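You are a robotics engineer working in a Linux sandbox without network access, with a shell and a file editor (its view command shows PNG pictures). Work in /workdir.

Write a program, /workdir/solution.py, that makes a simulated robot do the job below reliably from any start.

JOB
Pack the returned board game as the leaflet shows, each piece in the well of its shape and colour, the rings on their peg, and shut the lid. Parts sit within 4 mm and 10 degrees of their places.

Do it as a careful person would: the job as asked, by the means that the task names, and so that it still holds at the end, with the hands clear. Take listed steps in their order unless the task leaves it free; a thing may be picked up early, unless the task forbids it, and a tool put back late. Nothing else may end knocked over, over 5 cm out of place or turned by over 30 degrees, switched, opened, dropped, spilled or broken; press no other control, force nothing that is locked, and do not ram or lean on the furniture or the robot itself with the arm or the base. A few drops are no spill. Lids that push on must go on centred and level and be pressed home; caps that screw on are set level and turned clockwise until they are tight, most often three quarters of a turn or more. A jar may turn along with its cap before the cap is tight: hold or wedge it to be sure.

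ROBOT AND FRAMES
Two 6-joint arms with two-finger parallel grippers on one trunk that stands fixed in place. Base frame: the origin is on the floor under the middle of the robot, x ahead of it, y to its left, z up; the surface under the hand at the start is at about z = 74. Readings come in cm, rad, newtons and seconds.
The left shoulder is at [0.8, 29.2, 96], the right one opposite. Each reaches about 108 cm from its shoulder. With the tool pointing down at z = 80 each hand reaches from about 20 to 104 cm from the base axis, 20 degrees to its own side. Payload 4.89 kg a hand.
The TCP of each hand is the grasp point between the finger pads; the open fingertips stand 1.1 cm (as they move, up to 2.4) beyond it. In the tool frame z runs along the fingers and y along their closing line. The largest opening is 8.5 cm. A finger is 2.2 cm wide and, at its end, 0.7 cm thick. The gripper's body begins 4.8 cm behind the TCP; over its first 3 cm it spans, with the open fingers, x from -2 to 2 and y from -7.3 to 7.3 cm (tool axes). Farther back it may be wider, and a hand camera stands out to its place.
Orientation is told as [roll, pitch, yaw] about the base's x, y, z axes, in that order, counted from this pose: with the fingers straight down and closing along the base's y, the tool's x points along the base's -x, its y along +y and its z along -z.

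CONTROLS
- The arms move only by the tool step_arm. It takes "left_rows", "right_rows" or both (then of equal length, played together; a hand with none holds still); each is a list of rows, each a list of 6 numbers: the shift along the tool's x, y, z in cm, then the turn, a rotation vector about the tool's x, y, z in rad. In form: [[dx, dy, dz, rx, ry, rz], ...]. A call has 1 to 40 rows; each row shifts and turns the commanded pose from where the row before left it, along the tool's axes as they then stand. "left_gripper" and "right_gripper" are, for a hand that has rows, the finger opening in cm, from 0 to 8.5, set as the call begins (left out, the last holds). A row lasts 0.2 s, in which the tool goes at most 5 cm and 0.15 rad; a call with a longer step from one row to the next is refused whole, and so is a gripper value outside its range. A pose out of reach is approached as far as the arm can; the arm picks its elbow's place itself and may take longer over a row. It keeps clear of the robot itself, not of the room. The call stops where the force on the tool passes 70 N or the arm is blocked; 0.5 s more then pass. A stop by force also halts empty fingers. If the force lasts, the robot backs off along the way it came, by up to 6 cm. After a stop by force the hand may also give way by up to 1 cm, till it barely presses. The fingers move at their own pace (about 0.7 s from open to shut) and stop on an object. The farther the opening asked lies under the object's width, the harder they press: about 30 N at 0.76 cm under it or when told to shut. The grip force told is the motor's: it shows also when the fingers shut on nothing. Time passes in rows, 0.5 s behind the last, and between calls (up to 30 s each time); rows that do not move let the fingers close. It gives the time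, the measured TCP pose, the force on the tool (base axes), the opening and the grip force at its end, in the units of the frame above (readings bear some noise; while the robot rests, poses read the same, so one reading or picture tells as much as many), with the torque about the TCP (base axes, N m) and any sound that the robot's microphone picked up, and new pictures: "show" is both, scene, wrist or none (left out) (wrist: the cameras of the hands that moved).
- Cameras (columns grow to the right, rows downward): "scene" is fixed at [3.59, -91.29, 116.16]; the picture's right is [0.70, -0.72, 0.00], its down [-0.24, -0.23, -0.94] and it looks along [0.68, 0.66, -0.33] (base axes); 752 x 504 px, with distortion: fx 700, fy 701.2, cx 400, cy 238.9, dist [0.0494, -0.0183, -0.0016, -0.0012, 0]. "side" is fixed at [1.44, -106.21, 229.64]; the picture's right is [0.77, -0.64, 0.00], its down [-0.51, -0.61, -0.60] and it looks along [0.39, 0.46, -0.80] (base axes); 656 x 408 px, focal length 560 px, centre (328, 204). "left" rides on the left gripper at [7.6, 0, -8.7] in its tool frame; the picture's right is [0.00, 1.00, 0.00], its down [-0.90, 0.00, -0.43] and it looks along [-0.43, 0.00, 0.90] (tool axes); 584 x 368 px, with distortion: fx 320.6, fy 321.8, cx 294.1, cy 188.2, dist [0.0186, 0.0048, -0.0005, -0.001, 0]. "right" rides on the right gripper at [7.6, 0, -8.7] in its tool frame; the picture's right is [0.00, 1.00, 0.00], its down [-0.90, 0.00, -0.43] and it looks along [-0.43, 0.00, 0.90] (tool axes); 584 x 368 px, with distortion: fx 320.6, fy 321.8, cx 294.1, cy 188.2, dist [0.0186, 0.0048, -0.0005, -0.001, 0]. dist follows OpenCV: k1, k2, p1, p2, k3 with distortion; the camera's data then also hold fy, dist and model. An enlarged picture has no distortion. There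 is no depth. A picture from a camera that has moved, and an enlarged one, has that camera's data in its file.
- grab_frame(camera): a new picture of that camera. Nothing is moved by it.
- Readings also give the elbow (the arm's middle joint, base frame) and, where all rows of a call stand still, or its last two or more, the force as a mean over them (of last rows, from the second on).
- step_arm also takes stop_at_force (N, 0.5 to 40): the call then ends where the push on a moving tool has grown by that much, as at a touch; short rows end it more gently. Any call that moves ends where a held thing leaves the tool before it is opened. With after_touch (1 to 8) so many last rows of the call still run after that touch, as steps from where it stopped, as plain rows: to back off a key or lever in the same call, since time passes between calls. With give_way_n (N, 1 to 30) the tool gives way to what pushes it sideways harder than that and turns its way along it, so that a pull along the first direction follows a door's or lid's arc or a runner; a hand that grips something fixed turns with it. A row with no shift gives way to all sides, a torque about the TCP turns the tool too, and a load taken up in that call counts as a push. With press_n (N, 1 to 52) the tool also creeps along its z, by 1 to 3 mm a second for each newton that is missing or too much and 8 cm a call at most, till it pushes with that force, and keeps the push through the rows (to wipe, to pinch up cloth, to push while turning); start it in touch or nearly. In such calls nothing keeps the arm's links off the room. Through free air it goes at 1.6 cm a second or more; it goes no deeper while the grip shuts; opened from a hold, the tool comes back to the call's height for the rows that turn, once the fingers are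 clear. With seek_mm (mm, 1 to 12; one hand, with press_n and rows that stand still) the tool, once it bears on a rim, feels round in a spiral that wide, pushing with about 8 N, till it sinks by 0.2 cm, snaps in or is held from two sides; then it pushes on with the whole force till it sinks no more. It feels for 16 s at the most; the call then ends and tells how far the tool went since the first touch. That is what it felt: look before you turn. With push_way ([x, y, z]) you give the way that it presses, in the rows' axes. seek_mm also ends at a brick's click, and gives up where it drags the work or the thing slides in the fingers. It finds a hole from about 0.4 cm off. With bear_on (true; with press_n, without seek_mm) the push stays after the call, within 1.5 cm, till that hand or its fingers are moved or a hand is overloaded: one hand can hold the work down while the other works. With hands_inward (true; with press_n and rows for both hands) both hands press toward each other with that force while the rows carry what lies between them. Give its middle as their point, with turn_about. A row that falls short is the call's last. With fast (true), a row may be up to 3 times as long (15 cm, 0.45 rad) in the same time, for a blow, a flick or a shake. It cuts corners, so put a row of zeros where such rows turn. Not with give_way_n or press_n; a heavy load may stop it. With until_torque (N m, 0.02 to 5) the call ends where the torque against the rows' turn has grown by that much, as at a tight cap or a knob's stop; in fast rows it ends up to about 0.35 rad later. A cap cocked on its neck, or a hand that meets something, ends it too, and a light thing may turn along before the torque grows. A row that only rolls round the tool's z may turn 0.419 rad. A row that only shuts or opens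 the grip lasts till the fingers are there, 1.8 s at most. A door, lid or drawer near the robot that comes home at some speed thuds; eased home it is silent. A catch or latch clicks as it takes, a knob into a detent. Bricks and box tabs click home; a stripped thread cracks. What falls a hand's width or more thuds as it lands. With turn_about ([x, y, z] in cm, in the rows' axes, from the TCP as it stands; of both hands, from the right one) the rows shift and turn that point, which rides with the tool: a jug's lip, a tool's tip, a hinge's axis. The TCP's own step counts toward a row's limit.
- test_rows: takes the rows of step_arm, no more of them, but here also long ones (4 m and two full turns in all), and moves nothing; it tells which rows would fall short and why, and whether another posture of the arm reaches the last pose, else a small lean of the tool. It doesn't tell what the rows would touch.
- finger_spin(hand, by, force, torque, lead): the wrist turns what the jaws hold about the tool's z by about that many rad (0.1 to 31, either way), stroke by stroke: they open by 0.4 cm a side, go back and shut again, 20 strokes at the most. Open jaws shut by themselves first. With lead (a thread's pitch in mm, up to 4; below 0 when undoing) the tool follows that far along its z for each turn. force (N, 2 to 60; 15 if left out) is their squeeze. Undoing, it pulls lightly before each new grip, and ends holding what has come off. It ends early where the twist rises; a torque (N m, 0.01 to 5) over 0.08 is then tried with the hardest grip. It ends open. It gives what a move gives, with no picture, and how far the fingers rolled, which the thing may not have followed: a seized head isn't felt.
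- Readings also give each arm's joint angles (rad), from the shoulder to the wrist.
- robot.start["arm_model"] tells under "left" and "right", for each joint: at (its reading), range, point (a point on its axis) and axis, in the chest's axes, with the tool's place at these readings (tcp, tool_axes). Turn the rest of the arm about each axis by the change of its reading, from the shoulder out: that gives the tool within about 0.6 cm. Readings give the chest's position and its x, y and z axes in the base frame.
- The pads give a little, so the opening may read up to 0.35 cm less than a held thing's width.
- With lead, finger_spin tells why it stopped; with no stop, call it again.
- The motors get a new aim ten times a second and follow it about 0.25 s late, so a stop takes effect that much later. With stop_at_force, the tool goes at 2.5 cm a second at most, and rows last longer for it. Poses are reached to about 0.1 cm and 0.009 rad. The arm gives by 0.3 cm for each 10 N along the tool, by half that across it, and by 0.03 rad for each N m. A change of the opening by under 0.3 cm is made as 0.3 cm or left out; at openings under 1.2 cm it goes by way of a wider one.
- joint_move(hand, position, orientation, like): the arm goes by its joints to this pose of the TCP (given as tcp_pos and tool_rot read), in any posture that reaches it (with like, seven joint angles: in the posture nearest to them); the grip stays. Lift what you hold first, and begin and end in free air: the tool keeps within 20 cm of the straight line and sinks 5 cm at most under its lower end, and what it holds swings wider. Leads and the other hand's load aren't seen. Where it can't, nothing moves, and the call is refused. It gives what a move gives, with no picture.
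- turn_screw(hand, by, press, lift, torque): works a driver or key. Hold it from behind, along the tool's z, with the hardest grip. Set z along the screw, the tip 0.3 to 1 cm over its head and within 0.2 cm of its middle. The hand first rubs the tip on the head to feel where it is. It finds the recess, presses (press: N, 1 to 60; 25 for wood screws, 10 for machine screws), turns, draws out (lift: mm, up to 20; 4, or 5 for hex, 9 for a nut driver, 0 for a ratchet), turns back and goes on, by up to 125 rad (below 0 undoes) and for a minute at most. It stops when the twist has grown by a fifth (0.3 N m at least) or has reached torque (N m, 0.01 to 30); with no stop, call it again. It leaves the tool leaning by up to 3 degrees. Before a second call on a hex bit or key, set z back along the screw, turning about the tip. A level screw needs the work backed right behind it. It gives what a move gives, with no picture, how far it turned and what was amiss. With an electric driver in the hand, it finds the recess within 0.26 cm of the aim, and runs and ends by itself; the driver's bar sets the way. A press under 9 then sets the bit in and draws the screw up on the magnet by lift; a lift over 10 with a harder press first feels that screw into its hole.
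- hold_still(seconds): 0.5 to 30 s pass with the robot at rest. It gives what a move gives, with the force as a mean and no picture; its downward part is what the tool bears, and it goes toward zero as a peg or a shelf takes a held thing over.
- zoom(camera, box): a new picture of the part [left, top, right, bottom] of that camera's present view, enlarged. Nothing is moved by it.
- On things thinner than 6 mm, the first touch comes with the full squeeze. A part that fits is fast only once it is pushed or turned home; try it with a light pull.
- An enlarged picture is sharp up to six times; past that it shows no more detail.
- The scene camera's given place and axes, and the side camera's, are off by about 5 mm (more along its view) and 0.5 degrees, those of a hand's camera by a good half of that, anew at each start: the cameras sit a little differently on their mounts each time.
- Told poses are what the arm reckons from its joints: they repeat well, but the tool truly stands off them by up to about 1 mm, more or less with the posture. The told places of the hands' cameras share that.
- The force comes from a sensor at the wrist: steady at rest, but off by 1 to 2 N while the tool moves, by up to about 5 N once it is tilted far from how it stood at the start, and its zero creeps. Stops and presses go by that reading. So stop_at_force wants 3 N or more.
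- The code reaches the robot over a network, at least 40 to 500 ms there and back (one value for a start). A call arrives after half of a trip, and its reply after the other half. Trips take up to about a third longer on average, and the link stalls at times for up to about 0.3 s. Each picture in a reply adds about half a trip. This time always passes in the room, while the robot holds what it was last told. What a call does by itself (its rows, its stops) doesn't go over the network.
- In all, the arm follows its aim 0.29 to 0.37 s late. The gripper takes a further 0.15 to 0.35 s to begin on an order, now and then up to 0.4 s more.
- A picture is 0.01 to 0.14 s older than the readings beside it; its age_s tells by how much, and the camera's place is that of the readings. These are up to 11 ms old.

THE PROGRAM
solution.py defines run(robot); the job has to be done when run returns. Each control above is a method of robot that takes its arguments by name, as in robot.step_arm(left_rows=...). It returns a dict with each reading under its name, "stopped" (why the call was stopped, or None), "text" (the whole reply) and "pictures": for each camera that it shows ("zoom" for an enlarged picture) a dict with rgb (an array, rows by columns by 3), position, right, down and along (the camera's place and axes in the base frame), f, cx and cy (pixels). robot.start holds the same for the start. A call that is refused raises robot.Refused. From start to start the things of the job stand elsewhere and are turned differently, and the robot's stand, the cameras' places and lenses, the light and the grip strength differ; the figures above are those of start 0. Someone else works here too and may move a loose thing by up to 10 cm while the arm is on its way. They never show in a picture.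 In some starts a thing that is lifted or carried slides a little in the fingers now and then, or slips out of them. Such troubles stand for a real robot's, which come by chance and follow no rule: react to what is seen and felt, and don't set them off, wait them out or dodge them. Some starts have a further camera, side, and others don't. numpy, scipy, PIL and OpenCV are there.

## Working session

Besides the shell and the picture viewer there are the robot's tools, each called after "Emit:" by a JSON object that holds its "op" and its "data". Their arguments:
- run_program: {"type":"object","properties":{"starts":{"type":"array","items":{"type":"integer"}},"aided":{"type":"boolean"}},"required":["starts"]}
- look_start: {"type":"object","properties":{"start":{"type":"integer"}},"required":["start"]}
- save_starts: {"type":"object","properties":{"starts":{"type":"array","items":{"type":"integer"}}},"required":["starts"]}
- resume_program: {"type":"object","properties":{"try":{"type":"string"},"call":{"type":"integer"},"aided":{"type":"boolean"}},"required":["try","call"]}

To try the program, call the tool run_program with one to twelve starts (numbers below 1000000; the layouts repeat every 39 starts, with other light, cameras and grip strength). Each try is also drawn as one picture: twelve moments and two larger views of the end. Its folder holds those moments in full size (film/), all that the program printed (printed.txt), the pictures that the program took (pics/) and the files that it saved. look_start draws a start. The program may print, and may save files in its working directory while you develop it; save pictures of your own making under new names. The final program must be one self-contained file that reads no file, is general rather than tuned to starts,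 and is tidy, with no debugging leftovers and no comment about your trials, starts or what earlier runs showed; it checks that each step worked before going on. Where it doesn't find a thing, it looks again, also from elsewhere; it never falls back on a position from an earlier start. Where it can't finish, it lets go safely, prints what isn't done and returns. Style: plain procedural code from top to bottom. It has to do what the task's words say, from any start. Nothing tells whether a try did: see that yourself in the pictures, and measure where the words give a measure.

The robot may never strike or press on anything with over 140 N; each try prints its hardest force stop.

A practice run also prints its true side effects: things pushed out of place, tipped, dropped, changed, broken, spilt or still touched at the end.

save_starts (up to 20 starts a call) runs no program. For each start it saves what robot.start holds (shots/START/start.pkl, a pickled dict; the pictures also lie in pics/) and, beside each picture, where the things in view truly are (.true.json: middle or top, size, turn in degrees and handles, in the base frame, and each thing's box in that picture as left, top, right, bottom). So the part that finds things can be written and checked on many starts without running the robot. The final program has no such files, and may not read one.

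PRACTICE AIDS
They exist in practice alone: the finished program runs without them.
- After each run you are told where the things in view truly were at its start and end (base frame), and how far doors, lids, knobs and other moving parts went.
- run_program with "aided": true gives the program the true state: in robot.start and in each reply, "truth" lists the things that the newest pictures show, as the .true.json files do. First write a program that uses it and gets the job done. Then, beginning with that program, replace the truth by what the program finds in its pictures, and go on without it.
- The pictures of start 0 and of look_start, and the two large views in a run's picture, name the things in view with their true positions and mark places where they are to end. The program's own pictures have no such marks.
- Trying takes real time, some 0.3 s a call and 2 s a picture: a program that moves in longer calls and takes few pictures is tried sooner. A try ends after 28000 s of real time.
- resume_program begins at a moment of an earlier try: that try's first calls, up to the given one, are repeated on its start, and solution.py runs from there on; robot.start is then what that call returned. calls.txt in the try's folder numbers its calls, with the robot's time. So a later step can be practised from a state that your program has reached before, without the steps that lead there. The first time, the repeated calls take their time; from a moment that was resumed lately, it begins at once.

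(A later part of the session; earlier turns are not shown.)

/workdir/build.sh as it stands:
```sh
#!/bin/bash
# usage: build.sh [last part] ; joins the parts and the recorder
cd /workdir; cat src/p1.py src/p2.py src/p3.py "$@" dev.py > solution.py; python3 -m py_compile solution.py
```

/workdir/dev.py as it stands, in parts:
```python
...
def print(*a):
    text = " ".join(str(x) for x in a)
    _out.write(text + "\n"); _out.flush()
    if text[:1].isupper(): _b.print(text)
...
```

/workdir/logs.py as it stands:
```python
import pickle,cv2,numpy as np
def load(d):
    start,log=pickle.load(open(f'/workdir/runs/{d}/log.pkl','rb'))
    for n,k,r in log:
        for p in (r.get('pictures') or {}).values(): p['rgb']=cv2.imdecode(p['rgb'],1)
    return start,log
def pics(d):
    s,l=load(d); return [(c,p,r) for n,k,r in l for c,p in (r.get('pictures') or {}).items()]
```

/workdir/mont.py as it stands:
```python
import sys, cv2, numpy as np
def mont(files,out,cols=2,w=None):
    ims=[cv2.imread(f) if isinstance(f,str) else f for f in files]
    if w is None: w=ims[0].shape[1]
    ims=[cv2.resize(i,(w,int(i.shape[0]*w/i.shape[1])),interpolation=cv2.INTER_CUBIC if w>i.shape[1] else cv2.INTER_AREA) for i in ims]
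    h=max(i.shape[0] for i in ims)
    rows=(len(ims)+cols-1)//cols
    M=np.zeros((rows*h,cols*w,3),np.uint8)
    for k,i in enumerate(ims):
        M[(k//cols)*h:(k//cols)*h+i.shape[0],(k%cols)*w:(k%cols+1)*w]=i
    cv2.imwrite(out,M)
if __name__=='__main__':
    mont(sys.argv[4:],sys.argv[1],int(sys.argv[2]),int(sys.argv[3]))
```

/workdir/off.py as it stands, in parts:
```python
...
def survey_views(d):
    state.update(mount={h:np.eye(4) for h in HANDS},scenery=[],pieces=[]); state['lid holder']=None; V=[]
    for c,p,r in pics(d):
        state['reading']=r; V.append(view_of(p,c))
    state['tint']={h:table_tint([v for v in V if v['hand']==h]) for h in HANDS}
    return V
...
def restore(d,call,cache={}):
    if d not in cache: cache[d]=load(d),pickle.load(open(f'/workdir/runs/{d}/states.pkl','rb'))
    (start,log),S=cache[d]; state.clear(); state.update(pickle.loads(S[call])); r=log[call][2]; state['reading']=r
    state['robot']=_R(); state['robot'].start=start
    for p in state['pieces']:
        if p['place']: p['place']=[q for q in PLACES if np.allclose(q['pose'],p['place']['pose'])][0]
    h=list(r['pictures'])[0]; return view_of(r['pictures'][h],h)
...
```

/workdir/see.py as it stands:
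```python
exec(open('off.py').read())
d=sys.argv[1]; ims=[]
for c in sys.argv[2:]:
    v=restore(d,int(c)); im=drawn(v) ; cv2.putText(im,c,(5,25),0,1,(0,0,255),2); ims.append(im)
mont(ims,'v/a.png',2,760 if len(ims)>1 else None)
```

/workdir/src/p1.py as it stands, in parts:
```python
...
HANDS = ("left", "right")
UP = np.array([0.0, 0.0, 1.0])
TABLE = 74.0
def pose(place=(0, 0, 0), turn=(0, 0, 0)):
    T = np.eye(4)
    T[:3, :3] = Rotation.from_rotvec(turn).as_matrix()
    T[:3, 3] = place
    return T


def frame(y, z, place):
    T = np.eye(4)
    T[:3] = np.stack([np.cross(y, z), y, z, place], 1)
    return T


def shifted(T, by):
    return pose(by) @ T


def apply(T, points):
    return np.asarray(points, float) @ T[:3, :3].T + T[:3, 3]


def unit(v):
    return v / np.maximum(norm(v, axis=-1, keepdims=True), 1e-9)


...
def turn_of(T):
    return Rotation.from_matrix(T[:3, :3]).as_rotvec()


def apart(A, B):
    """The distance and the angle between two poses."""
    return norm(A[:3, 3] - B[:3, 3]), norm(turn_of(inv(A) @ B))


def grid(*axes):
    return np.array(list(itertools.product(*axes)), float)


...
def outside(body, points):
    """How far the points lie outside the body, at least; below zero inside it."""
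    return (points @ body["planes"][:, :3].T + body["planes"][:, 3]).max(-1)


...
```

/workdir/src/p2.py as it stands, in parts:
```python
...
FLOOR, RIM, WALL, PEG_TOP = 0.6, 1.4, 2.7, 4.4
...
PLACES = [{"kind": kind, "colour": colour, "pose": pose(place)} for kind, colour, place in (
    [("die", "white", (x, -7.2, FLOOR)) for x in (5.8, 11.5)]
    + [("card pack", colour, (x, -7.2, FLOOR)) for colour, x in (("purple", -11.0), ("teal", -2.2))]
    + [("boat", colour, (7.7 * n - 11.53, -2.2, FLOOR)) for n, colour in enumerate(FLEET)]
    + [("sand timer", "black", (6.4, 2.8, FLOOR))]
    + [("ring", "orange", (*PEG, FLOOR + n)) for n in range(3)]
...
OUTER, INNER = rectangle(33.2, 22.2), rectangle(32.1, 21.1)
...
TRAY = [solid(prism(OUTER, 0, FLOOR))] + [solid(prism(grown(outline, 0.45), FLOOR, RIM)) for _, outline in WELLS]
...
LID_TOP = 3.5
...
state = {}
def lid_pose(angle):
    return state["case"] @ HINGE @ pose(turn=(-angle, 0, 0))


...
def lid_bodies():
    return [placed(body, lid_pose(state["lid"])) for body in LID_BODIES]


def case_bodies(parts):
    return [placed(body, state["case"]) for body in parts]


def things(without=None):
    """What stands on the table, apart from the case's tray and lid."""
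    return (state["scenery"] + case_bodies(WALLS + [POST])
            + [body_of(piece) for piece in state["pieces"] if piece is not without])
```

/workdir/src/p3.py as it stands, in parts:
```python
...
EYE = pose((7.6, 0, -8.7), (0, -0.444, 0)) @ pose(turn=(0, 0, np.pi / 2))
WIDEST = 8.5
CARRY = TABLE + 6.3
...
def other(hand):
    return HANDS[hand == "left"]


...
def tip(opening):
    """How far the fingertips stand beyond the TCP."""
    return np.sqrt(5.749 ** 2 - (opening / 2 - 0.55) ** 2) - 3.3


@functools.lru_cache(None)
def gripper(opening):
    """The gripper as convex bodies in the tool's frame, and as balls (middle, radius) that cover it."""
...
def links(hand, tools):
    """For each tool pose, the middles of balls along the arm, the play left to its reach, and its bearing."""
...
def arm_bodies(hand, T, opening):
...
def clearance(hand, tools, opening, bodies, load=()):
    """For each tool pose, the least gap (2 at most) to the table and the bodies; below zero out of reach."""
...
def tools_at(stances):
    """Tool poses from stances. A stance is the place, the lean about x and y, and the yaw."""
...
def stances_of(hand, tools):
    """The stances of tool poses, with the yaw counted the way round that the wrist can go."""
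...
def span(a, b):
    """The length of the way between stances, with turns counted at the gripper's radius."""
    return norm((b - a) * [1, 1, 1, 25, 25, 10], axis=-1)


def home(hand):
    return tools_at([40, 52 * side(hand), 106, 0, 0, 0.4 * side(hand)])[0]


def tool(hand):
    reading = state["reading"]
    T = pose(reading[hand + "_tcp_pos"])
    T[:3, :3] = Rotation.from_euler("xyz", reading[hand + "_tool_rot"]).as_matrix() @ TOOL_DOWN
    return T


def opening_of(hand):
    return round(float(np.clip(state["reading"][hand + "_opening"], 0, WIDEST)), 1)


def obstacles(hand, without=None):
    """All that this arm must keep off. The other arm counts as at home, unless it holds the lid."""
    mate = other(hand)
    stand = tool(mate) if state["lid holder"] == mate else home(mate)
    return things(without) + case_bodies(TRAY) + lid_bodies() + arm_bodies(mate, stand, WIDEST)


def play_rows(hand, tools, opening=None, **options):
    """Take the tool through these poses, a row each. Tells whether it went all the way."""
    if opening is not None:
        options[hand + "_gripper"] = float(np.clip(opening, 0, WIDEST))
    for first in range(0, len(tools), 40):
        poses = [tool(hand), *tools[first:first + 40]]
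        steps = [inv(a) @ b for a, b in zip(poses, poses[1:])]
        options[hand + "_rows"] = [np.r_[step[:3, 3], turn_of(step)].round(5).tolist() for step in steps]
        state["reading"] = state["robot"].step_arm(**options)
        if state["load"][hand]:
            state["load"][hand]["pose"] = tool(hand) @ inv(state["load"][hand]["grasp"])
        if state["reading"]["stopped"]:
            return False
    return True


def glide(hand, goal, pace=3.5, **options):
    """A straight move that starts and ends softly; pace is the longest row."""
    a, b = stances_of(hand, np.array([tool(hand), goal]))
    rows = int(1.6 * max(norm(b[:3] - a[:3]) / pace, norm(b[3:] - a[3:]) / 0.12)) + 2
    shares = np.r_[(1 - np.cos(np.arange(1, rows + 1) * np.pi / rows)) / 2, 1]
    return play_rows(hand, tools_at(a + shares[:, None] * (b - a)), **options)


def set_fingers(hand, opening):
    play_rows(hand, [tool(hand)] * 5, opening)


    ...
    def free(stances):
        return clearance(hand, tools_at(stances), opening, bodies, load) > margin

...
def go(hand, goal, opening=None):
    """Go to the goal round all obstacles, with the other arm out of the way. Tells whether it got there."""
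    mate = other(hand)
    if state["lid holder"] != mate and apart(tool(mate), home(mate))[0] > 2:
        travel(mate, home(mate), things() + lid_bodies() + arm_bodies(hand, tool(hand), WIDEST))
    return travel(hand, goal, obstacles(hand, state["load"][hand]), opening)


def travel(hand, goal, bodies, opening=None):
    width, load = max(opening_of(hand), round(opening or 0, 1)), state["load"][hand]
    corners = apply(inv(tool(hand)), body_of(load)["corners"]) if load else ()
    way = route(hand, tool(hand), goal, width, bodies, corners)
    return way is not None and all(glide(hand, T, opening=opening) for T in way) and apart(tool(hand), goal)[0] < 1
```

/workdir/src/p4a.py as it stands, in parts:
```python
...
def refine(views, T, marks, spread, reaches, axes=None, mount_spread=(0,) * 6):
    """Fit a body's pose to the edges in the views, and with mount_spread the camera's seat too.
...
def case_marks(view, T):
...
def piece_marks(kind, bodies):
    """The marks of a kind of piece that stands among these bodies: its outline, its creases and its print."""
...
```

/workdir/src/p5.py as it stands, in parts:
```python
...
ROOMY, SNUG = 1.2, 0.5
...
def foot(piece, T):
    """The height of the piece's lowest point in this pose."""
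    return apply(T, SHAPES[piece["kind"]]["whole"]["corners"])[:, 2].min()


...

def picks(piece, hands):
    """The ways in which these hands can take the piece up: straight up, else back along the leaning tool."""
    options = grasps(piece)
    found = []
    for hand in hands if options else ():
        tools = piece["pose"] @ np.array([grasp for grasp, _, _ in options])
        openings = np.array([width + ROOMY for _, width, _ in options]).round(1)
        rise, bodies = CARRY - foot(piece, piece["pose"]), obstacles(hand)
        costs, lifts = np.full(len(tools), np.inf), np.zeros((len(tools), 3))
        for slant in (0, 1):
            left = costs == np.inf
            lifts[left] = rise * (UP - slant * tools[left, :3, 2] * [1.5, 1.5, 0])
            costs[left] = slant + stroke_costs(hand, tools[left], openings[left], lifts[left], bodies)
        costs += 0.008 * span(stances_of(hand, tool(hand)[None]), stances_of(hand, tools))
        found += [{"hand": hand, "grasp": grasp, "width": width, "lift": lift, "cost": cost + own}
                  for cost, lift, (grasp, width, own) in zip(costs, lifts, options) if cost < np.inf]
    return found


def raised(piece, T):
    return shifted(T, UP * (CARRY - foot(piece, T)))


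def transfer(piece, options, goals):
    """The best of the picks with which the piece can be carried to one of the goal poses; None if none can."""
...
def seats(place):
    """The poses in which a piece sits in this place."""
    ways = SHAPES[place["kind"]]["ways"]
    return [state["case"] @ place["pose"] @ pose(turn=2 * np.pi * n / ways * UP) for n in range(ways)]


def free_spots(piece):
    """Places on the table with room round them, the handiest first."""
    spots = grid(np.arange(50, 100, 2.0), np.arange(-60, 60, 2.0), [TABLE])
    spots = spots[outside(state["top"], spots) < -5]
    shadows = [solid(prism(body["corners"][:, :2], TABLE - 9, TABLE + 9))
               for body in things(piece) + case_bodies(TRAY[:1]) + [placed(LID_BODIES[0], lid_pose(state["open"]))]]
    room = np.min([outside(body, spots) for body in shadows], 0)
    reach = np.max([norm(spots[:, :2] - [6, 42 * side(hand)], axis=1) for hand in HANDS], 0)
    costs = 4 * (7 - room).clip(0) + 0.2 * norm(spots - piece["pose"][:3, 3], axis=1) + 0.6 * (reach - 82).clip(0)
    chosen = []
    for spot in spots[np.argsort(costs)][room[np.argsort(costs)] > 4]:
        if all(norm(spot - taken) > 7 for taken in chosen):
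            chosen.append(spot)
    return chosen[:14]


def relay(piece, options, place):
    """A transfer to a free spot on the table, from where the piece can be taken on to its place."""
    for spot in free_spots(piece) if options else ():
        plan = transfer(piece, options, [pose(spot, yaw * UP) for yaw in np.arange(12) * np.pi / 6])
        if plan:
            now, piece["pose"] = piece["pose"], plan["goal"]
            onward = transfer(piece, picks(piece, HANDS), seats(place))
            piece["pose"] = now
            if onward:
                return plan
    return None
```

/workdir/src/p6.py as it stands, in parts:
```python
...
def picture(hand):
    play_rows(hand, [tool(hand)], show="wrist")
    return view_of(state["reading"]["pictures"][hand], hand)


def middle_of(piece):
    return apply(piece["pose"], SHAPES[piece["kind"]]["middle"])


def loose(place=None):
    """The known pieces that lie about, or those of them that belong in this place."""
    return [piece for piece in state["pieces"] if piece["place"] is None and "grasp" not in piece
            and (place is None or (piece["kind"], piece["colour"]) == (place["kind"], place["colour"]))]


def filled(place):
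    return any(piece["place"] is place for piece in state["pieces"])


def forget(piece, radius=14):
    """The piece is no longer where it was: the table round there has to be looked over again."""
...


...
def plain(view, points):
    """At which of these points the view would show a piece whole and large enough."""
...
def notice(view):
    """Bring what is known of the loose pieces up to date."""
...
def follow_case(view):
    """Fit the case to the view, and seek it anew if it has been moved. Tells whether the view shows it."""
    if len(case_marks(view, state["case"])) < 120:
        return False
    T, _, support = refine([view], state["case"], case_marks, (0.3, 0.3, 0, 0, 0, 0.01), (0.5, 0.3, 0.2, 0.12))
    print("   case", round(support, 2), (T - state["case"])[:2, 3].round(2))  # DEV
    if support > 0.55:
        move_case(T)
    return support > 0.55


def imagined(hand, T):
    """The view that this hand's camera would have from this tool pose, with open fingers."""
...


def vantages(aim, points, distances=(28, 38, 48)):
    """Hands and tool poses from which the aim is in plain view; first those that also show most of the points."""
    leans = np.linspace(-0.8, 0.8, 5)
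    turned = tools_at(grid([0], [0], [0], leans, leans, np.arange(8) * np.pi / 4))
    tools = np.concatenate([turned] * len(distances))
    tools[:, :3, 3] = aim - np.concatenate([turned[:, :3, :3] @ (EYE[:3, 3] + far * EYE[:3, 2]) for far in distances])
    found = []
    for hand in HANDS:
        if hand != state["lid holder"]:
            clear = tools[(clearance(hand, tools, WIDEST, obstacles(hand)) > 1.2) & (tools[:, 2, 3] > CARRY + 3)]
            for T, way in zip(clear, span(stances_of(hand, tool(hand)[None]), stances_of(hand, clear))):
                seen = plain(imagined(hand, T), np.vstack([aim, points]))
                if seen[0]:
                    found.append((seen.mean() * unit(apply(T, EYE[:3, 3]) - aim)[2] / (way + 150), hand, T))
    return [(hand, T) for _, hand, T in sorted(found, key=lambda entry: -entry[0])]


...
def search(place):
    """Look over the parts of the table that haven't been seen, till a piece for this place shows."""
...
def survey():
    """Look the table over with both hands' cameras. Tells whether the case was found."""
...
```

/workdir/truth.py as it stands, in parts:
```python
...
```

```bash
cd /workdir && python3 - <<'E'
s=open('src/p3.py').read()
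a=s.index('def obstacles'); b=s.index('def play_rows')
s=s[:a]+'''def station(hand):
    """Where this hand stays while the other works: at home, unless it holds the lid."""
    return state["lid holders"].get(hand, home(hand))


def obstacles(hand, without=None):
    """All that this arm must keep off."""
    return things(without) + case_bodies(TRAY) + lid_bodies() + arm_bodies(other(hand), station(other(hand)), WIDEST)


'''+s[b:]
s=s.replace('''    if state["lid holder"] != mate and apart(tool(mate), home(mate))[0] > 2:
        travel(mate, home(mate), things() + lid_bodies() + arm_bodies(hand, tool(hand), WIDEST))
''','''    if apart(tool(mate), station(mate))[0] > 2 and not travel(
            mate, home(mate), things() + case_bodies(TRAY) + lid_bodies() + arm_bodies(hand, tool(hand), WIDEST)):
        return False
''')
s=s.replace('''def home(hand):''','''@functools.lru_cache(None)
def home(hand):''')
open('src/p3.py','w').write(s)
s=open('src/p6.py').read()
s=s.replace('''if hand != state["lid holder"]:''','''if hand not in state["lid holders"]:''')
open('src/p6.py','w').write(s)
s=open('src/p5.py').read()
s=s.replace('''        if plan:
            now, piece["pose"] = piece["pose"], plan["goal"]
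            onward = transfer(piece, picks(piece, HANDS), seats(place))
            piece["pose"] = now
            if onward:
                return plan
    return None
''','''        if plan:
            moved = {**piece, "pose": plan["goal"]}
            pieces = [moved if known is piece else known for known in state["pieces"]]
            if supposing({"pieces": pieces, "lid": state["open"], "lid holders": {}},
                         lambda: transfer(moved, picks(moved), seats(place))):
                return plan
    return None
''')
s=s.replace('''def relay(piece''','''def supposing(changes, question):
    """The answer to a question about a scene that is changed so."""
    real = dict(state)
    state.update(changes)
    answer = question()
    state.update(real)
    return answer


def relay(piece''')
s=s.replace('''def picks(piece, hands):
    """The ways in which these hands can take''','''def free_hands():
    return [hand for hand in HANDS if hand not in state["lid holders"]]


def picks(piece):
    """The ways in which the free hands can take''')
s=s.replace("for hand in hands if options else ():","for hand in free_hands() if options else ():")
s=s.replace('''    spots = grid(np.arange(50, 100, 2.0), np.arange(-60, 60, 2.0), [TABLE])
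    spots = spots[outside(state["top"], spots) < -5]
''','''    spots = state["cells"][~state["unseen"] & (outside(state["top"], state["cells"]) < -5)] - UP
''')
open('src/p5.py','w').write(s)
s=open('src/p6.py').read()
s=s.replace('''    for hand in HANDS:
        if hand not in state["lid holders"]:
            clear = tools[(clearance(hand, tools, WIDEST, obstacles(hand)) > 1.2) & (tools[:, 2, 3] > CARRY + 3)]
            for T, way in zip(clear, span(stances_of(hand, tool(hand)[None]), stances_of(hand, clear))):
                seen = plain(imagined(hand, T), np.vstack([aim, points]))
                if seen[0]:
                    found.append((seen.mean() * unit(apply(T, EYE[:3, 3]) - aim)[2] / (way + 150), hand, T))
''','''    for hand in free_hands():
        ways = span(stances_of(hand, tool(hand)[None]), stances_of(hand, tools))
        clear = (clearance(hand, tools, WIDEST, obstacles(hand)) > 1.2) & (tools[:, 2, 3] > CARRY + 3)
        for T, way in zip(tools[clear], ways[clear]):
            seen = plain(imagined(hand, T), np.vstack([aim, points]))
            if seen[0]:
                found.append((seen.mean() * unit(apply(T, EYE[:3, 3]) - aim)[2] / (way + 150), hand, T))
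''')
s=s.replace("if len(case_marks(view, state[\"case\"])) < 120:","if len(case_marks(view, state[\"case\"])) < 45:")
s=s.replace('''print("   case", round(support, 2),''','''print("   case", len(case_marks(view, T)), round(support, 2),''')
open('src/p6.py','w').write(s)
E
cat > src/p7.py <<'E'
# ---------------------------------------------------------------- handling the pieces

def holding(hand):
    return state["reading"][hand + "_gripper_force"] > 6 and opening_of(hand) > 0.6


def feel(hand, goal, step, force=5):
    """Go straight to the goal in short rows, till the tool touches something. Tells whether the way was free."""
    a, b = stances_of(hand, np.array([tool(hand), goal]))
    return play_rows(hand, tools_at(np.linspace(a, b, int(span(a, b) / step) + 2)[1:]), stop_at_force=force)


def release(hand, opening):
    """Open the fingers, and rise to the height for carrying."""
    piece, state["load"][hand] = state["load"][hand], None
    del piece["grasp"]
    set_fingers(hand, opening)
    glide(hand, shifted(tool(hand), UP * max(0, CARRY - foot(piece, piece["pose"]))), 2)


def lose(hand):
    """The load has left the fingers: let it come to rest, and look where it went."""
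    piece = state["load"][hand]
    print(f"The {piece['colour']} {piece['kind']} slipped out of the fingers.")
    print("   at", piece["pose"][:3, 3].round(1), apply(inv(state["case"]), piece["pose"][:3, 3]).round(1), state["reading"]["time_s"])  # DEV
    state["dropped"].add(piece["colour"])
    release(hand, opening_of(hand) + SNUG)
    forget(piece)
    state["reading"] = state["robot"].hold_still(seconds=4)
    notice(picture(hand))


def take(piece, plan):
    """Have a close look at the piece, and take it up if the plan still suits. Tells whether it was gripped."""
    hand, grasp, width, planned = plan["hand"], plan["grasp"], plan["width"], piece["pose"]
    kind, opening = piece["kind"], round(width + ROOMY, 1)
    if not go(hand, shifted(planned, plan["lift"]) @ grasp, opening):
        print("   no way", state["reading"]["stopped"])  # DEV
        return False
    view = picture(hand)
    if not any(piece is seen for seen in notice(view)) and piece["score"]:
        piece["pose"], _, support = refine([view], planned, piece_marks(kind, lid_bodies() + things(piece)),
                                           (0.4, 0.4, 0, 0, 0, 0.2), (0.7, 0.4, 0.2), pose(middle_of(piece)))
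        print("   unseen", round(support, 2))  # DEV
        if support < 0.5:
            forget(piece)
    shift, turn = apart(planned, piece["pose"])
    print("   take", hand, planned[:2, 3].round(1), round(piece["score"], 2), round(shift, 2), round(turn, 2), round(np.degrees(np.arccos(min(1, -tool(hand)[2, 2])))))  # DEV
    if (not piece["score"] or piece["kind"] != kind or shift > 1 or turn > 0.25
            or clearance(hand, (piece["pose"] @ grasp)[None], opening, obstacles(hand))[0] < 0):
        return False
    above = shifted(piece["pose"], plan["lift"]) @ grasp
    glide(hand, above)
    if feel(hand, piece["pose"] @ grasp, 0.5):
        set_fingers(hand, width - 0.6)
    if not holding(hand) or abs(opening_of(hand) - width) > 0.35:
        print("   bad grip", str(state["reading"]["stopped"])[:30], state["reading"][hand + "_opening"], state["reading"][hand + "_gripper_force"])  # DEV
        set_fingers(hand, opening)
        glide(hand, above)
        return False
    piece["grasp"], state["load"][hand] = inv(piece["pose"]) @ tool(hand), piece
    glide(hand, above, 2)
    return True


def inspect_load(hand):
    """See how the load sits in the fingers, and where the case is."""
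    piece, view = state["load"][hand], picture(hand)
    marks, centred = piece_marks(piece["kind"], lid_bodies()), inv(piece["grasp"])
    centred[1, 3] = 0
    best, _, support = refine([view], tool(hand) @ centred, marks, (0.2, 0.06, 0.02, 0, 0.005, 0.01),
                              (0.25, 0.15, 0.1), tool(hand))
    first = support  # DEV
    for sag, x, pitch in grid((0.3, 0.7, 0, 1.1, -0.4), (0, -0.4, 0.4), (0, -0.2, 0.2)) if support < 0.7 else ():
        start = shifted(tool(hand), -sag * UP) @ pose((x, 0, 0), (0, pitch, 0)) @ centred
        T, _, share = refine([view], start, marks, (0.2, 0.06, 0.15, 0, 0.06, 0.01), (0.25, 0.15, 0.1), tool(hand))
        if share > support + 0.08:
            best, support = T, share
    d = inv(tool(hand)) @ best @ inv(centred)  # DEV
    print("   load", round(first, 2), round(support, 2), d[:3, 3].round(2), turn_of(d).round(2))  # DEV
    if support > 0.4:
        piece["pose"], piece["grasp"] = best, inv(best) @ tool(hand)
    follow_case(view)


def insert(hand, goal):
    """Lower the load into its well or onto the peg. Tells whether it was felt to be home."""
    piece, seat = state["load"][hand], inv(state["case"]) @ goal
    entry = (PEG_TOP if piece["kind"] == "ring" else RIM) + 0.7 - seat[2, 3]

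    def over(height):
        return shifted(state["case"] @ seat, height * UP) @ piece["grasp"]

    def error():
        return (inv(state["case"] @ seat) @ piece["pose"])[:3, 3]

    feel(hand, over(entry), 0.5)
    for attempt in range(3):
        if holding(hand):
            inspect_load(hand)
            glide(hand, over(entry))
        if holding(hand):
            feel(hand, over(-0.5), 0.15, 4)
            print("   down", str(state["reading"]["stopped"])[:17], error().round(2))  # DEV
        if holding(hand) and attempt and error()[2] > 0.35:
            play_rows(hand, [tool(hand)] * 2, press_n=5, seek_mm=4, push_way=(-tool(hand)[2, :3]).tolist())
            print("   seek", state["reading"]["text"][:400], error().round(2))  # DEV
        if not holding(hand) or error()[2] < 0.35 and norm(error()[:2]) < 0.7:
            return holding(hand)
        glide(hand, shifted(tool(hand), (entry - error()[2]) * UP))
    glide(hand, raised(piece, piece["pose"]) @ piece["grasp"])
    return False


def seated(view, piece):
    """Whether the view shows the piece in its place."""
    T, _, support = refine([view], piece["pose"], piece_marks(piece["kind"], lid_bodies() + things(piece)),
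                           (0.15, 0.15, 0, 0, 0, 0.08), (0.3, 0.2, 0.15))
    print("   seated", round(support, 2), (inv(piece["pose"]) @ T)[:2, 3].round(2))  # DEV
    return support > 0.45 and apart(T, piece["pose"])[0] < 0.35


def deliver(plan, place):
    """Carry the load to the plan's goal, which is its place or a spot on the table, and set it down there."""
    hand = plan["hand"]
    piece = state["load"][hand]
    homeward = any(apart(seat, plan["goal"])[0] < 0.5 for seat in seats(place))
    for attempt in range(6):
        if holding(hand):
            go(hand, raised(piece, plan["goal"]) @ piece["grasp"])
        if not holding(hand):
            return lose(hand)
        inspect_load(hand)
        held = [{**plan, "grasp": piece["grasp"], "lift": 0 * UP, "cost": 0}]
        again = transfer(piece, held, seats(place) if homeward else [plan["goal"]]) if attempt != 3 else None
        homeward = homeward and again is not None
        plan = again or relay(piece, held, place) or plan
        above = raised(piece, plan["goal"]) @ piece["grasp"]
        if apart(above, tool(hand))[0] > 4 or apart(above, tool(hand))[1] > 0.4 or not glide(hand, above):
            continue
        if not homeward:
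            feel(hand, shifted(plan["goal"], UP) @ piece["grasp"], 0.5)
            feel(hand, shifted(plan["goal"], -0.8 * UP) @ piece["grasp"], 0.15, 4)
            print("   relayed", piece["pose"][:3, 3].round(1))  # DEV
            piece["pose"], piece["scale"] = plan["goal"], 1
            return release(hand, plan["width"] + SNUG)
        seat = inv(state["case"]) @ plan["goal"]
        if insert(hand, plan["goal"]):
            piece["place"], piece["pose"] = place, state["case"] @ seat
            release(hand, plan["width"] + SNUG)
            view = picture(hand)
            follow_case(view)
            seated(view, piece)
            return None
    print("STUCK")  # DEV
    feel(hand, shifted(tool(hand), (TABLE - foot(piece, piece["pose"])) * UP), 0.3, 4)
    release(hand, plan["width"] + SNUG)
    return forget(piece)


def best_plan(place):
    """A piece for this place, and the plan to put it there or else on a handier spot."""
    options = [(piece, picks(piece)) for piece in loose(place)]
    plans = [(piece, transfer(piece, ways, seats(place))) for piece, ways in options if not state["lid holders"]]
    if not any(plan for _, plan in plans):
        plans = [(piece, relay(piece, ways, place)) for piece, ways in options]
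    return min((pair for pair in plans if pair[1]), default=(None, None),
               key=lambda pair: pair[1]["cost"] - 10 * min(pair[0]["score"], 0.6))


def pack(place):
    print(place["colour"], place["kind"], state["reading"]["time_s"])  # DEV
    for _ in range(10):
        if filled(place) or not search(place):
            break
        piece, plan = best_plan(place)
        if not plan:
            print("NO PLAN", place["kind"])  # DEV
            break
        if take(piece, plan):
            deliver(plan, place)


E
cat > src/p8.py <<'E'
# ---------------------------------------------------------------- the lid

CAGE = 7.0


def cage(hold, angle, depth=2.0):
    """The tool pose with an end of the lid loosely between the fingers, which reach so deep past its lower edge.

    A hold is the end, the distance from the hinge, the tool's lean and its swing, and the way round of the fingers.
    """
    end, along, lean, swing, flip = hold
    lid = lid_pose(angle)
    z = (state["case"] @ pose(turn=swing * UP))[:3, 0] * -end * np.sin(lean) - UP * np.cos(lean)
    inward = unit(z - lid[:3, 1] * (z @ lid[:3, 1]))
    y = -end * np.cross(inward, lid[:3, 1])
    sine, cosine = -inward @ lid[:3, 2], y @ lid[:3, 2]
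    tips = apply(lid, (end * OUTER[2, 0], -along, 0)) + depth * inward
    tips += y * max(LID_TOP * cosine, (LID_TOP + depth * sine) / cosine) / 2
    return frame(flip * y, z, tips - tip(CAGE) * z)


def lid_holds(lowest):
    """The hands and holds that can lead the lid from open down to this angle, the best first."""
    holds = grid((-1, 1), (19.5, 16, 12), (0.96, 0.8), (0, -0.35, 0.35, -0.7, 0.7), (-1, 1))
    found = []
    for hand in HANDS:
        gaps = clearance(hand, np.array([cage(hold, state["open"], -3) for hold in holds]), CAGE, obstacles(hand))
        plays, yaws = [], []
        for angle in np.linspace(state["open"], lowest, 10):
            tools = np.array([cage(hold, angle) for hold in holds])
            gaps = np.minimum(gaps, supposing({"lid": angle}, lambda: clearance(hand, tools, CAGE, obstacles(hand))))
            plays.append(links(hand, tools)[1])
            yaws.append(stances_of(hand, tools)[:, 5])
        costs = -0.3 * holds[:, 1] - 5 * holds[:, 2] + 2 * abs(holds[:, 3]) - 0.5 * np.min(plays, 0).clip(max=6)
        good = (gaps > 0.15) & (abs(np.diff(yaws, axis=0)).max(0) < 1)
        found += [(cost, hand, hold) for cost, hold in zip(costs[good], holds[good])]
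    return [(hand, hold) for _, hand, hold in sorted(found, key=lambda entry: entry[0])]


def swing_lid(hand, hold, start, end):
    shares = (1 - np.cos(np.linspace(0, np.pi, 39))) / 2
    return play_rows(hand, [cage(hold, start + (end - start) * share) for share in shares[1:]], stop_at_force=18)


def lower_lid(hand, hold, angle):
    """Take the open lid between the fingers and lead it down to this angle."""
    return (go(hand, cage(hold, state["lid"], -3), CAGE) and feel(hand, cage(hold, state["lid"]), 0.5, 8)
            and swing_lid(hand, hold, state["lid"], angle))


def shut_lid():
    for hand, hold in lid_holds(0.2)[:12:4]:
        print("   lid", hand, hold)  # DEV
        if lower_lid(hand, hold, 0.2):
            state["lid"] = 0.0
            angles, way = np.arange(0, 0.2, 0.005), []
            for depth in np.linspace(2, -0.6, 14):
                tools = np.array([cage(hold, angle, depth) for angle in angles])
                gaps = clearance(hand, tools, CAGE, things())
                way.append(tools[np.argmax(gaps > min(0.15, gaps[-1] - 0.01))])
                print("   ", round(depth, 1), angles[np.argmax(gaps > 0.15)])  # DEV
            feel(hand, way[0], 0.2, 12)
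            play_rows(hand, way + [way[-1]], stop_at_force=12)
            print("   out", state["reading"]["text"])  # DEV
            glide(hand, way[-1] @ pose(-4 * UP))
            print("   out", state["reading"]["text"])  # DEV
            return True
        print("   lid failed", state["reading"]["stopped"])  # DEV
    return False


E
cat > src/t_run.py <<'E'
def run(robot):
    state.update(robot=robot, reading=robot.start, pieces=[], scenery=[], tint={}, dropped=set(), lid=np.radians(115),
                 mount={hand: np.eye(4) for hand in HANDS}, load=dict.fromkeys(HANDS))
    state.update({"lid holders": {}, "last seen": {}})
    survey()
    print(len(state["pieces"]), "pieces")
    for place in PLACES:
        pack(place)
    shut_lid()
    for hand in HANDS:
        go(hand, home(hand))
E
cat > resume.sh <<'E'
#!/bin/bash
# usage: resume.sh RUN PICTURECALL 'python body'
cd /workdir
cat > /tmp/t_res.py <<F
def run(robot):
    import pickle
    state.update(pickle.loads(pickle.load(open("/workdir/runs/$1/states.pkl", "rb"))[$2]))
    state.update(robot=robot, reading=robot.start); state.setdefault("lid holders", {})
    for p in state["pieces"]:
        if p["place"]: p["place"] = [q for q in PLACES if np.allclose(q["pose"], p["place"]["pose"])][0]
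    lenses = pickle.load(open("/workdir/runs/$1/log.pkl", "rb"))[0]["pictures"]
    robot.start["pictures"] = lenses
$(echo "$3" | sed 's/^/    /')
F
./build.sh src/p4*.py src/p[5-8].py /tmp/t_res.py
E
chmod +x resume.sh; sed -i "s/state\['lid holder'\]=None/state['lid holders']={}/" off.py c4.py; sed -i "s/state\['reading'\]=r$/state['reading']=r; state.setdefault('lid holders',{})/" off.py
grep picture runs/009_start0/dev.txt | tail -1; tail -3 runs/009_start0/calls.txt
cat > c7.py <<'E'
exec(open('off.py').read())
v=restore('009_start0',378); t=time.time(); H=lid_holds(0.2); print(len(H),time.time()-t); print(H[:6])
E
export OMP_NUM_THREADS=1; python3 c7.py
```

```text
  [picture at call 377, t 950.0]
379 956.4 s step_arm
380 957.9 s step_arm
381 959.3 s step_armTraceback (most recent call last):
  File "/workdir/c7.py", line 2, in <module>
    v=restore('009_start0',378); t=time.time(); H=lid_holds(0.2); print(len(H),time.time()-t); print(H[:6])
  File "<string>", line 30, in restore
KeyError: 378
```

```bash
cd /workdir && export OMP_NUM_THREADS=1; sed -i 's/378/377/' c7.py; python3 c7.py; ./resume.sh 009_start0 377 'shut_lid()
picture("left"); picture("right")
for hand in HANDS: go(hand, home(hand))'
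```

```text
12 0.4471166133880615
[('left', array([-1.  , 19.5 ,  0.96,  0.35,  1.  ])), ('left', array([-1.  , 19.5 ,  0.96,  0.35, -1.  ])), ('right', array([ 1.  , 19.5 ,  0.96,  0.  ,  1.  ])), ('left', array([-1.  , 19.5 ,  0.96,  0.  , -1.  ])), ('left', array([-1.  , 19.5 ,  0.96,  0.  ,  1.  ])), ('left', array([-1.  , 16.  ,  0.96,  0.35,  1.  ]))]
```

Emit:
{"op": "resume_program", "data": {"try": "009_start0", "call": 378}}

```text
start 0: the program ran to its end; ended at 1008 s after 12 calls; force stops 0; side effects: none; picture: runs/010_start0/film.png
truly, at the start (base frame, cm): wooden game case middle [71.5, -15.0, 76.2], turned -90.0 degrees; purple card pack middle [61.4, 21.5, 76.1], turned 69.0 degrees; teal card pack middle [78.1, -55.4, 76.1], turned 179.0 degrees; white die middle [84.0, 6.4, 74.9], turned -100.0 degrees; white die middle [70.0, 6.5, 74.9], turned -115.0 degrees; red boat middle [55.5, 4.1, 75.3], turned -101.0 degrees; blue boat middle [103.5, -30.5, 75.3], turned 103.0 degrees; green boat middle [80.3, 16.1, 75.3], turned 93.0 degrees; yellow boat middle [60.6, -61.8, 75.3], turned 124.0 degrees; island tile middle [54.5, -10.8, 74.9], turned -28.0 degrees; island tile middle [64.7, -38.4, 74.9], turned -59.0 degrees; island tile middle [73.3, 16.1, 74.9], turned 96.0 degrees; life ring middle [87.8, 16.2, 74.5], turned -134.0 degrees; life ring middle [71.7, 24.6, 74.5], turned 10.0 degrees; life ring middle [58.3, -45.3, 74.5], turned 139.0 degrees; sand timer middle [74.0, -50.0, 76.2], turned -94.0 degrees
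truly, at the end (base frame, cm): wooden game case middle [71.5, -15.0, 76.2], turned -90.0 degrees; purple card pack middle [64.2, -4.1, 76.7], turned 90.0 degrees; teal card pack middle [64.3, -12.9, 76.7], turned 90.0 degrees; white die middle [66.8, -28.9, 75.5], turned -45.0 degrees; white die middle [64.3, -20.8, 75.5], turned -90.0 degrees; red boat middle [69.3, -3.5, 75.9], turned -90.0 degrees; blue boat middle [103.5, -30.5, 75.3], turned 103.0 degrees; green boat middle [69.3, -19.0, 75.9], turned -90.0 degrees; yellow boat middle [69.4, -26.6, 75.9], turned -90.0 degrees; island tile middle [74.4, -3.3, 75.5], turned -30.0 degrees; island tile middle [74.3, -16.4, 75.5], turned -90.0 degrees; island tile middle [74.3, -9.8, 75.5], turned 90.0 degrees; life ring middle [75.5, -26.7, 77.1], turned -118.0 degrees; life ring middle [75.5, -26.7, 76.1], turned 9.0 degrees; life ring middle [75.6, -26.7, 75.1], turned 137.0 degrees; sand timer middle [74.3, -21.5, 76.8], turned -90.0 degrees
Took 36 s real, 12 calls
```

```bash
cd /workdir && cat runs/010_start0/dev.txt | cut -c1-330; cat runs/010_start0/calls.txt | tail -13
```

```text
   lid left [-1.   19.5   0.96  0.35  1.  ]
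    2.0 0.14
    1.8 0.135
    1.6 0.13
    1.4 0.125
    1.2 0.125
    1.0 0.115
    0.8 0.115
    0.6 0.095
    0.4 0.08
    0.2 0.0
    0.0 0.0
    -0.2 0.0
    -0.4 0.0
    -0.6 0.0
   out time_s: 990.5
left_tcp_pos: [62.94, 2.13, 79.56]
left_tool_rot: [0.948, 0.164, -2.906]
left_wrist_force: [-1.2, 0.3, -3.1]
left_moment: [-0.39, -0.18, 0.06]
left_opening: 7.0
left_gripper_force: 0.1
left_joint angles: [0.154, 0.829, 0.0, 1.969, 3.402, 0.773, -2.576]
left_elbow: [36.9, 36.49, 124.69]
right_tcp_pos: [40.17, -52.08, 106.12]
right_tool_rot: [-0.005, 0.003, -0.398]
right_wrist_force: [-0.7, 0.3, 0.5]
right_moment: [-0.08, -0.11, 0.01]
right_opening: 2.76
right_gripper_force: 0.1
right_joint angles: [-0.668, -0.379, 0.0, 2.08, 1.7, 1.578, -0.271]
right_elbow: [-5.91, -31.71, 135.5]
left joints allow a turn about the tool's z of: [0.349, -5.585]
chest position: [0.01, -0.01, 96.0]
chest axes: [[1.0, 0.0, 0.0], [0.0, 1.0, 0.0], [0.0, 0.0, 1.0]]
   out time_s: 992.1
left_tcp_pos: [61.81, 5.19, 81.83]
left_tool_rot: [0.958, 0.171, -2.911]
left_wrist_force: [-1.4, 0.3, -3.3]
left_moment: [-0.4, -0.2, 0.08]
left_opening: 7.0
left_gripper_force: 0.0
left_joint angles: [0.094, 0.747, 0.0, 2.054, 3.358, 0.731, -2.651]
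left_elbow: [34.7, 38.61, 127.21]
right_tcp_pos: [40.17, -52.07, 106.12]
right_tool_rot: [-0.005, 0.003, -0.398]
right_wrist_force: [-0.8, 0.1, 0.4]
right_moment: [-0.04, -0.12, 0.01]
right_opening: 2.76
right_gripper_force: 0.0
right_joint angles: [-0.667, -0.379, 0.0, 2.08, 1.7, 1.578, -0.271]
right_elbow: [-5.91, -31.71, 135.5]
left joints allow a turn about the tool's z of: [0.349, -5.585]
chest position: [0.01, -0.01, 96.0]
chest axes: [[1.0, 0.0, 0.0], [0.0, 1.0, 0.0], [0.0, 0.0, 1.0]]
  [picture at call 7, t 993.2]
  [picture at call 8, t 994.3]
Took 36 s real, 12 calls
378 950.0 s step_arm
379 956.9 s step_arm
380 964.5 s step_arm
381 967.6 s step_arm
382 983.9 s step_arm
383 986.2 s step_arm
384 990.5 s step_arm
385 992.1 s step_arm
386 993.2 s step_arm
387 994.3 s step_arm
388 1003.3 s step_arm
389 1006.2 s step_arm
390 1007.6 s step_arm
```

View /workdir/runs/010_start0/film.png

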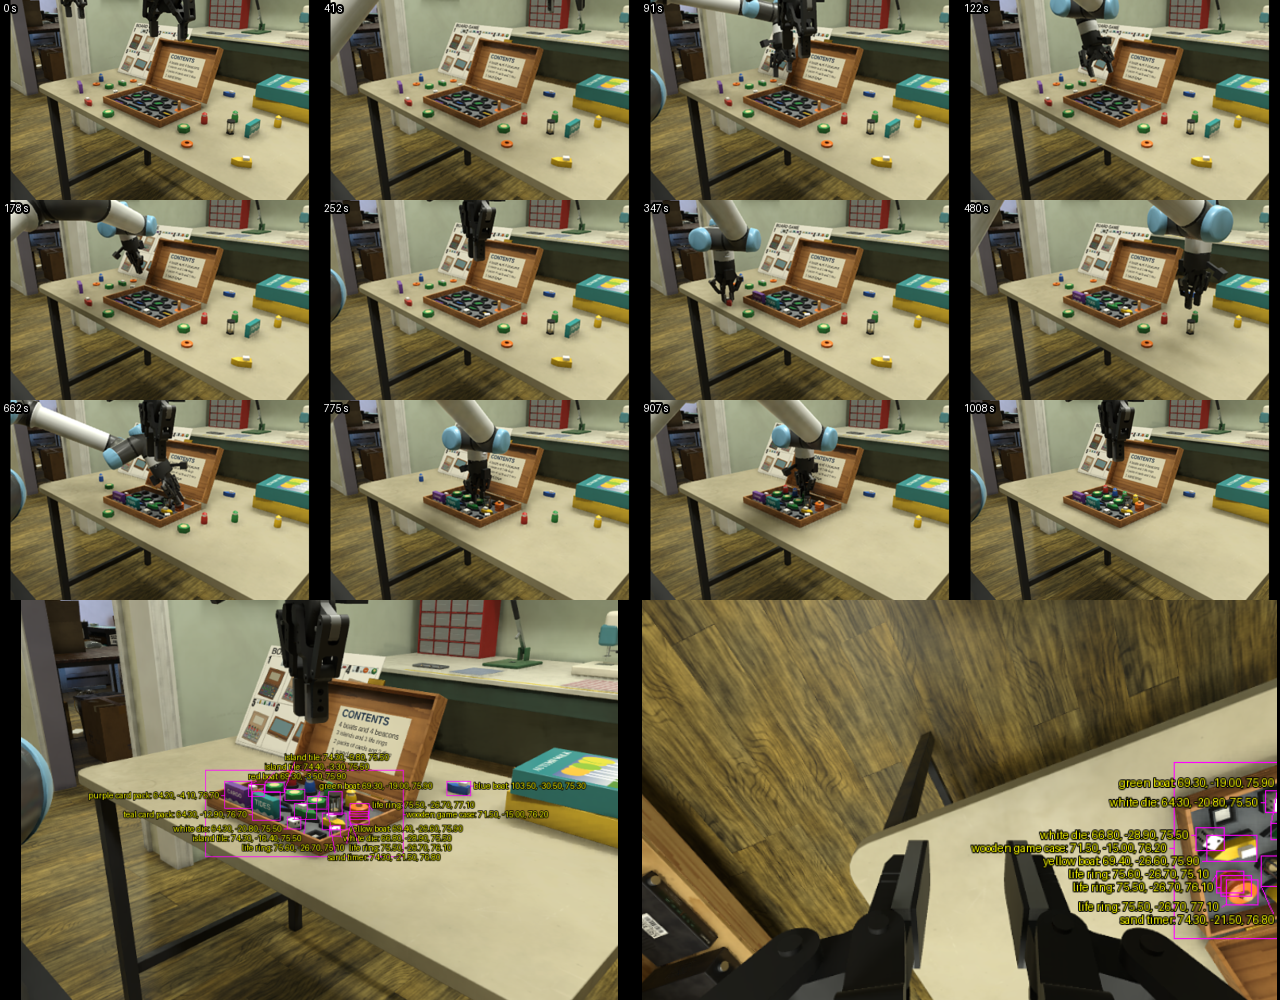

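```bash
cd /workdir && export OMP_NUM_THREADS=1; cat > calls.py <<'E'
import sys
from logs import *
s,l=load(sys.argv[1])
for i in range(int(sys.argv[2]),min(len(l),int(sys.argv[3]))):
    n,k,r=l[i]; h='left' if 'left_rows' in k else 'right'
    print(i,r.get('time_s'),h,len(k.get(h+'_rows',[])),r[h+'_tcp_pos'],r[h+'_tool_rot'],'F',r[h+'_wrist_force'],r[h+'_opening'],r[h+'_gripper_force'],str(r['stopped'])[:70],[x for x in r['text'].split('\n') if 'heard' in x])
E
python3 calls.py 010_start0 0 8; python3 see.py 010_start0 7 8; python3 - <<'E'
exec(open('off.py').read())
v=restore('009_start0',377); print(np.degrees(state['lid']),np.degrees(state['open']))
E
```

```text
0 956.9 right 27 [40.16, -52.08, 106.12] [-0.005, 0.003, -0.398] F [-0.3, 0.3, 0.4] 2.76 0.1 None []
1 964.5 left 34 [91.53, 7.05, 94.86] [-0.557, -0.829, -0.518] F [-1.3, 0.3, -3.2] 7.0 0.0 None []
2 967.6 left 11 [92.91, 1.92, 94.38] [-0.557, -0.829, -0.518] F [-1.4, 0.8, -3.2] 7.0 0.0 None []
3 983.9 left 38 [63.6, -0.32, 82.65] [0.958, 0.023, -2.81] F [-1.3, 0.2, -3.0] 7.0 0.0 None []
4 986.2 left 7 [63.31, -0.45, 81.56] [0.957, 0.077, -2.843] F [-1.2, 0.1, -3.3] 7.0 0.0 None []
5 990.5 left 15 [62.94, 2.13, 79.56] [0.948, 0.164, -2.906] F [-1.2, 0.3, -3.1] 7.0 0.1 None []
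6 992.1 left 4 [61.81, 5.19, 81.83] [0.958, 0.171, -2.911] F [-1.4, 0.3, -3.3] 7.0 0.0 None []
7 993.2 left 1 [61.81, 5.18, 81.82] [0.956, 0.171, -2.911] F [-1.7, 0.1, -3.2] 7.0 0.0 None []
115.13830844228474 115.13830844228474
```

View /workdir/v/a.png

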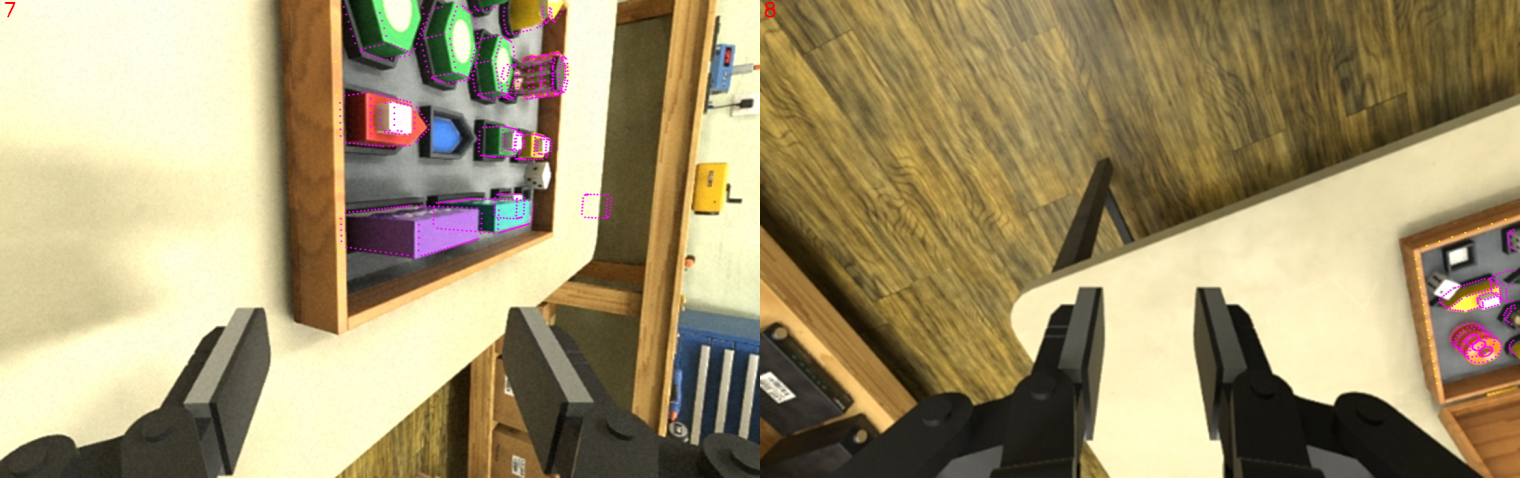

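```bash
cd /workdir && export OMP_NUM_THREADS=1; python3 - <<'E'
s=open('src/p8.py').read()
s=s.replace('''    tips = apply(lid, (end * OUTER[2, 0], -along, 0)) + depth * inward
    tips += y * max(LID_TOP * cosine, (LID_TOP + depth * sine) / cosine) / 2
''','''    tips = apply(lid, (end * OUTER[2, 0], -along, LID_TOP * (sine < 0))) + depth * inward
    tips += y * np.copysign(LID_TOP + depth * abs(sine), sine) / cosine / 2
''')
s=s.replace("which reach so deep past its lower edge.","which reach so deep past its farther edge.")
s=s.replace('''state["reading"]["text"])  # DEV''','''[x for x in state["reading"]["text"].split("\\n") if "heard" in x])  # DEV''')
s=s.replace('''                print("   ", round(depth, 1), angles[np.argmax(gaps > 0.15)])  # DEV\n''','')
open('src/p8.py','w').write(s)
E
python3 c7.py; ./resume.sh 009_start0 377 'shut_lid()
picture("left"); picture("right")
for hand in HANDS: go(hand, home(hand))'
```

```text
12 0.3354480266571045
[('left', array([-1.  , 19.5 ,  0.96,  0.35,  1.  ])), ('right', array([ 1.  , 19.5 ,  0.96,  0.  ,  1.  ])), ('left', array([-1.  , 19.5 ,  0.96,  0.35, -1.  ])), ('left', array([-1.  , 19.5 ,  0.96,  0.  , -1.  ])), ('left', array([-1.  , 19.5 ,  0.96,  0.  ,  1.  ])), ('left', array([-1.  , 16.  ,  0.96,  0.35,  1.  ]))]
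```

Emit:
{"op": "resume_program", "data": {"try": "009_start0", "call": 378}}

```text
start 0: the program ran to its end; ended at 1008 s after 12 calls; force stops 0; side effects: none; picture: runs/011_start0/film.png
truly, at the start (base frame, cm): wooden game case middle [71.5, -15.0, 76.2], turned -90.0 degrees; purple card pack middle [61.4, 21.5, 76.1], turned 69.0 degrees; teal card pack middle [78.1, -55.4, 76.1], turned 179.0 degrees; white die middle [84.0, 6.4, 74.9], turned -100.0 degrees; white die middle [70.0, 6.5, 74.9], turned -115.0 degrees; red boat middle [55.5, 4.1, 75.3], turned -101.0 degrees; blue boat middle [103.5, -30.5, 75.3], turned 103.0 degrees; green boat middle [80.3, 16.1, 75.3], turned 93.0 degrees; yellow boat middle [60.6, -61.8, 75.3], turned 124.0 degrees; island tile middle [54.5, -10.8, 74.9], turned -28.0 degrees; island tile middle [64.7, -38.4, 74.9], turned -59.0 degrees; island tile middle [73.3, 16.1, 74.9], turned 96.0 degrees; life ring middle [87.8, 16.2, 74.5], turned -134.0 degrees; life ring middle [71.7, 24.6, 74.5], turned 10.0 degrees; life ring middle [58.3, -45.3, 74.5], turned 139.0 degrees; sand timer middle [74.0, -50.0, 76.2], turned -94.0 degrees
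truly, at the end (base frame, cm): wooden game case middle [71.5, -15.0, 76.2], turned -90.0 degrees; white die middle [66.8, -28.9, 75.5], turned -45.0 degrees; white die middle [64.3, -20.8, 75.5], turned -90.0 degrees; red boat middle [69.3, -3.6, 75.9], turned -90.0 degrees; blue boat middle [103.5, -30.5, 75.3], turned 103.0 degrees; green boat middle [69.3, -19.0, 75.9], turned -90.0 degrees; yellow boat middle [69.4, -26.6, 75.9], turned -90.0 degrees; island tile middle [74.4, -3.3, 75.5], turned -30.0 degrees; life ring middle [75.5, -26.7, 77.1], turned -118.0 degrees; sand timer middle [74.3, -21.5, 76.8], turned -90.0 degrees; yellow beacon middle [79.2, -21.2, 76.7], turned 110.0 degrees
Took 66 s real, 12 calls
```

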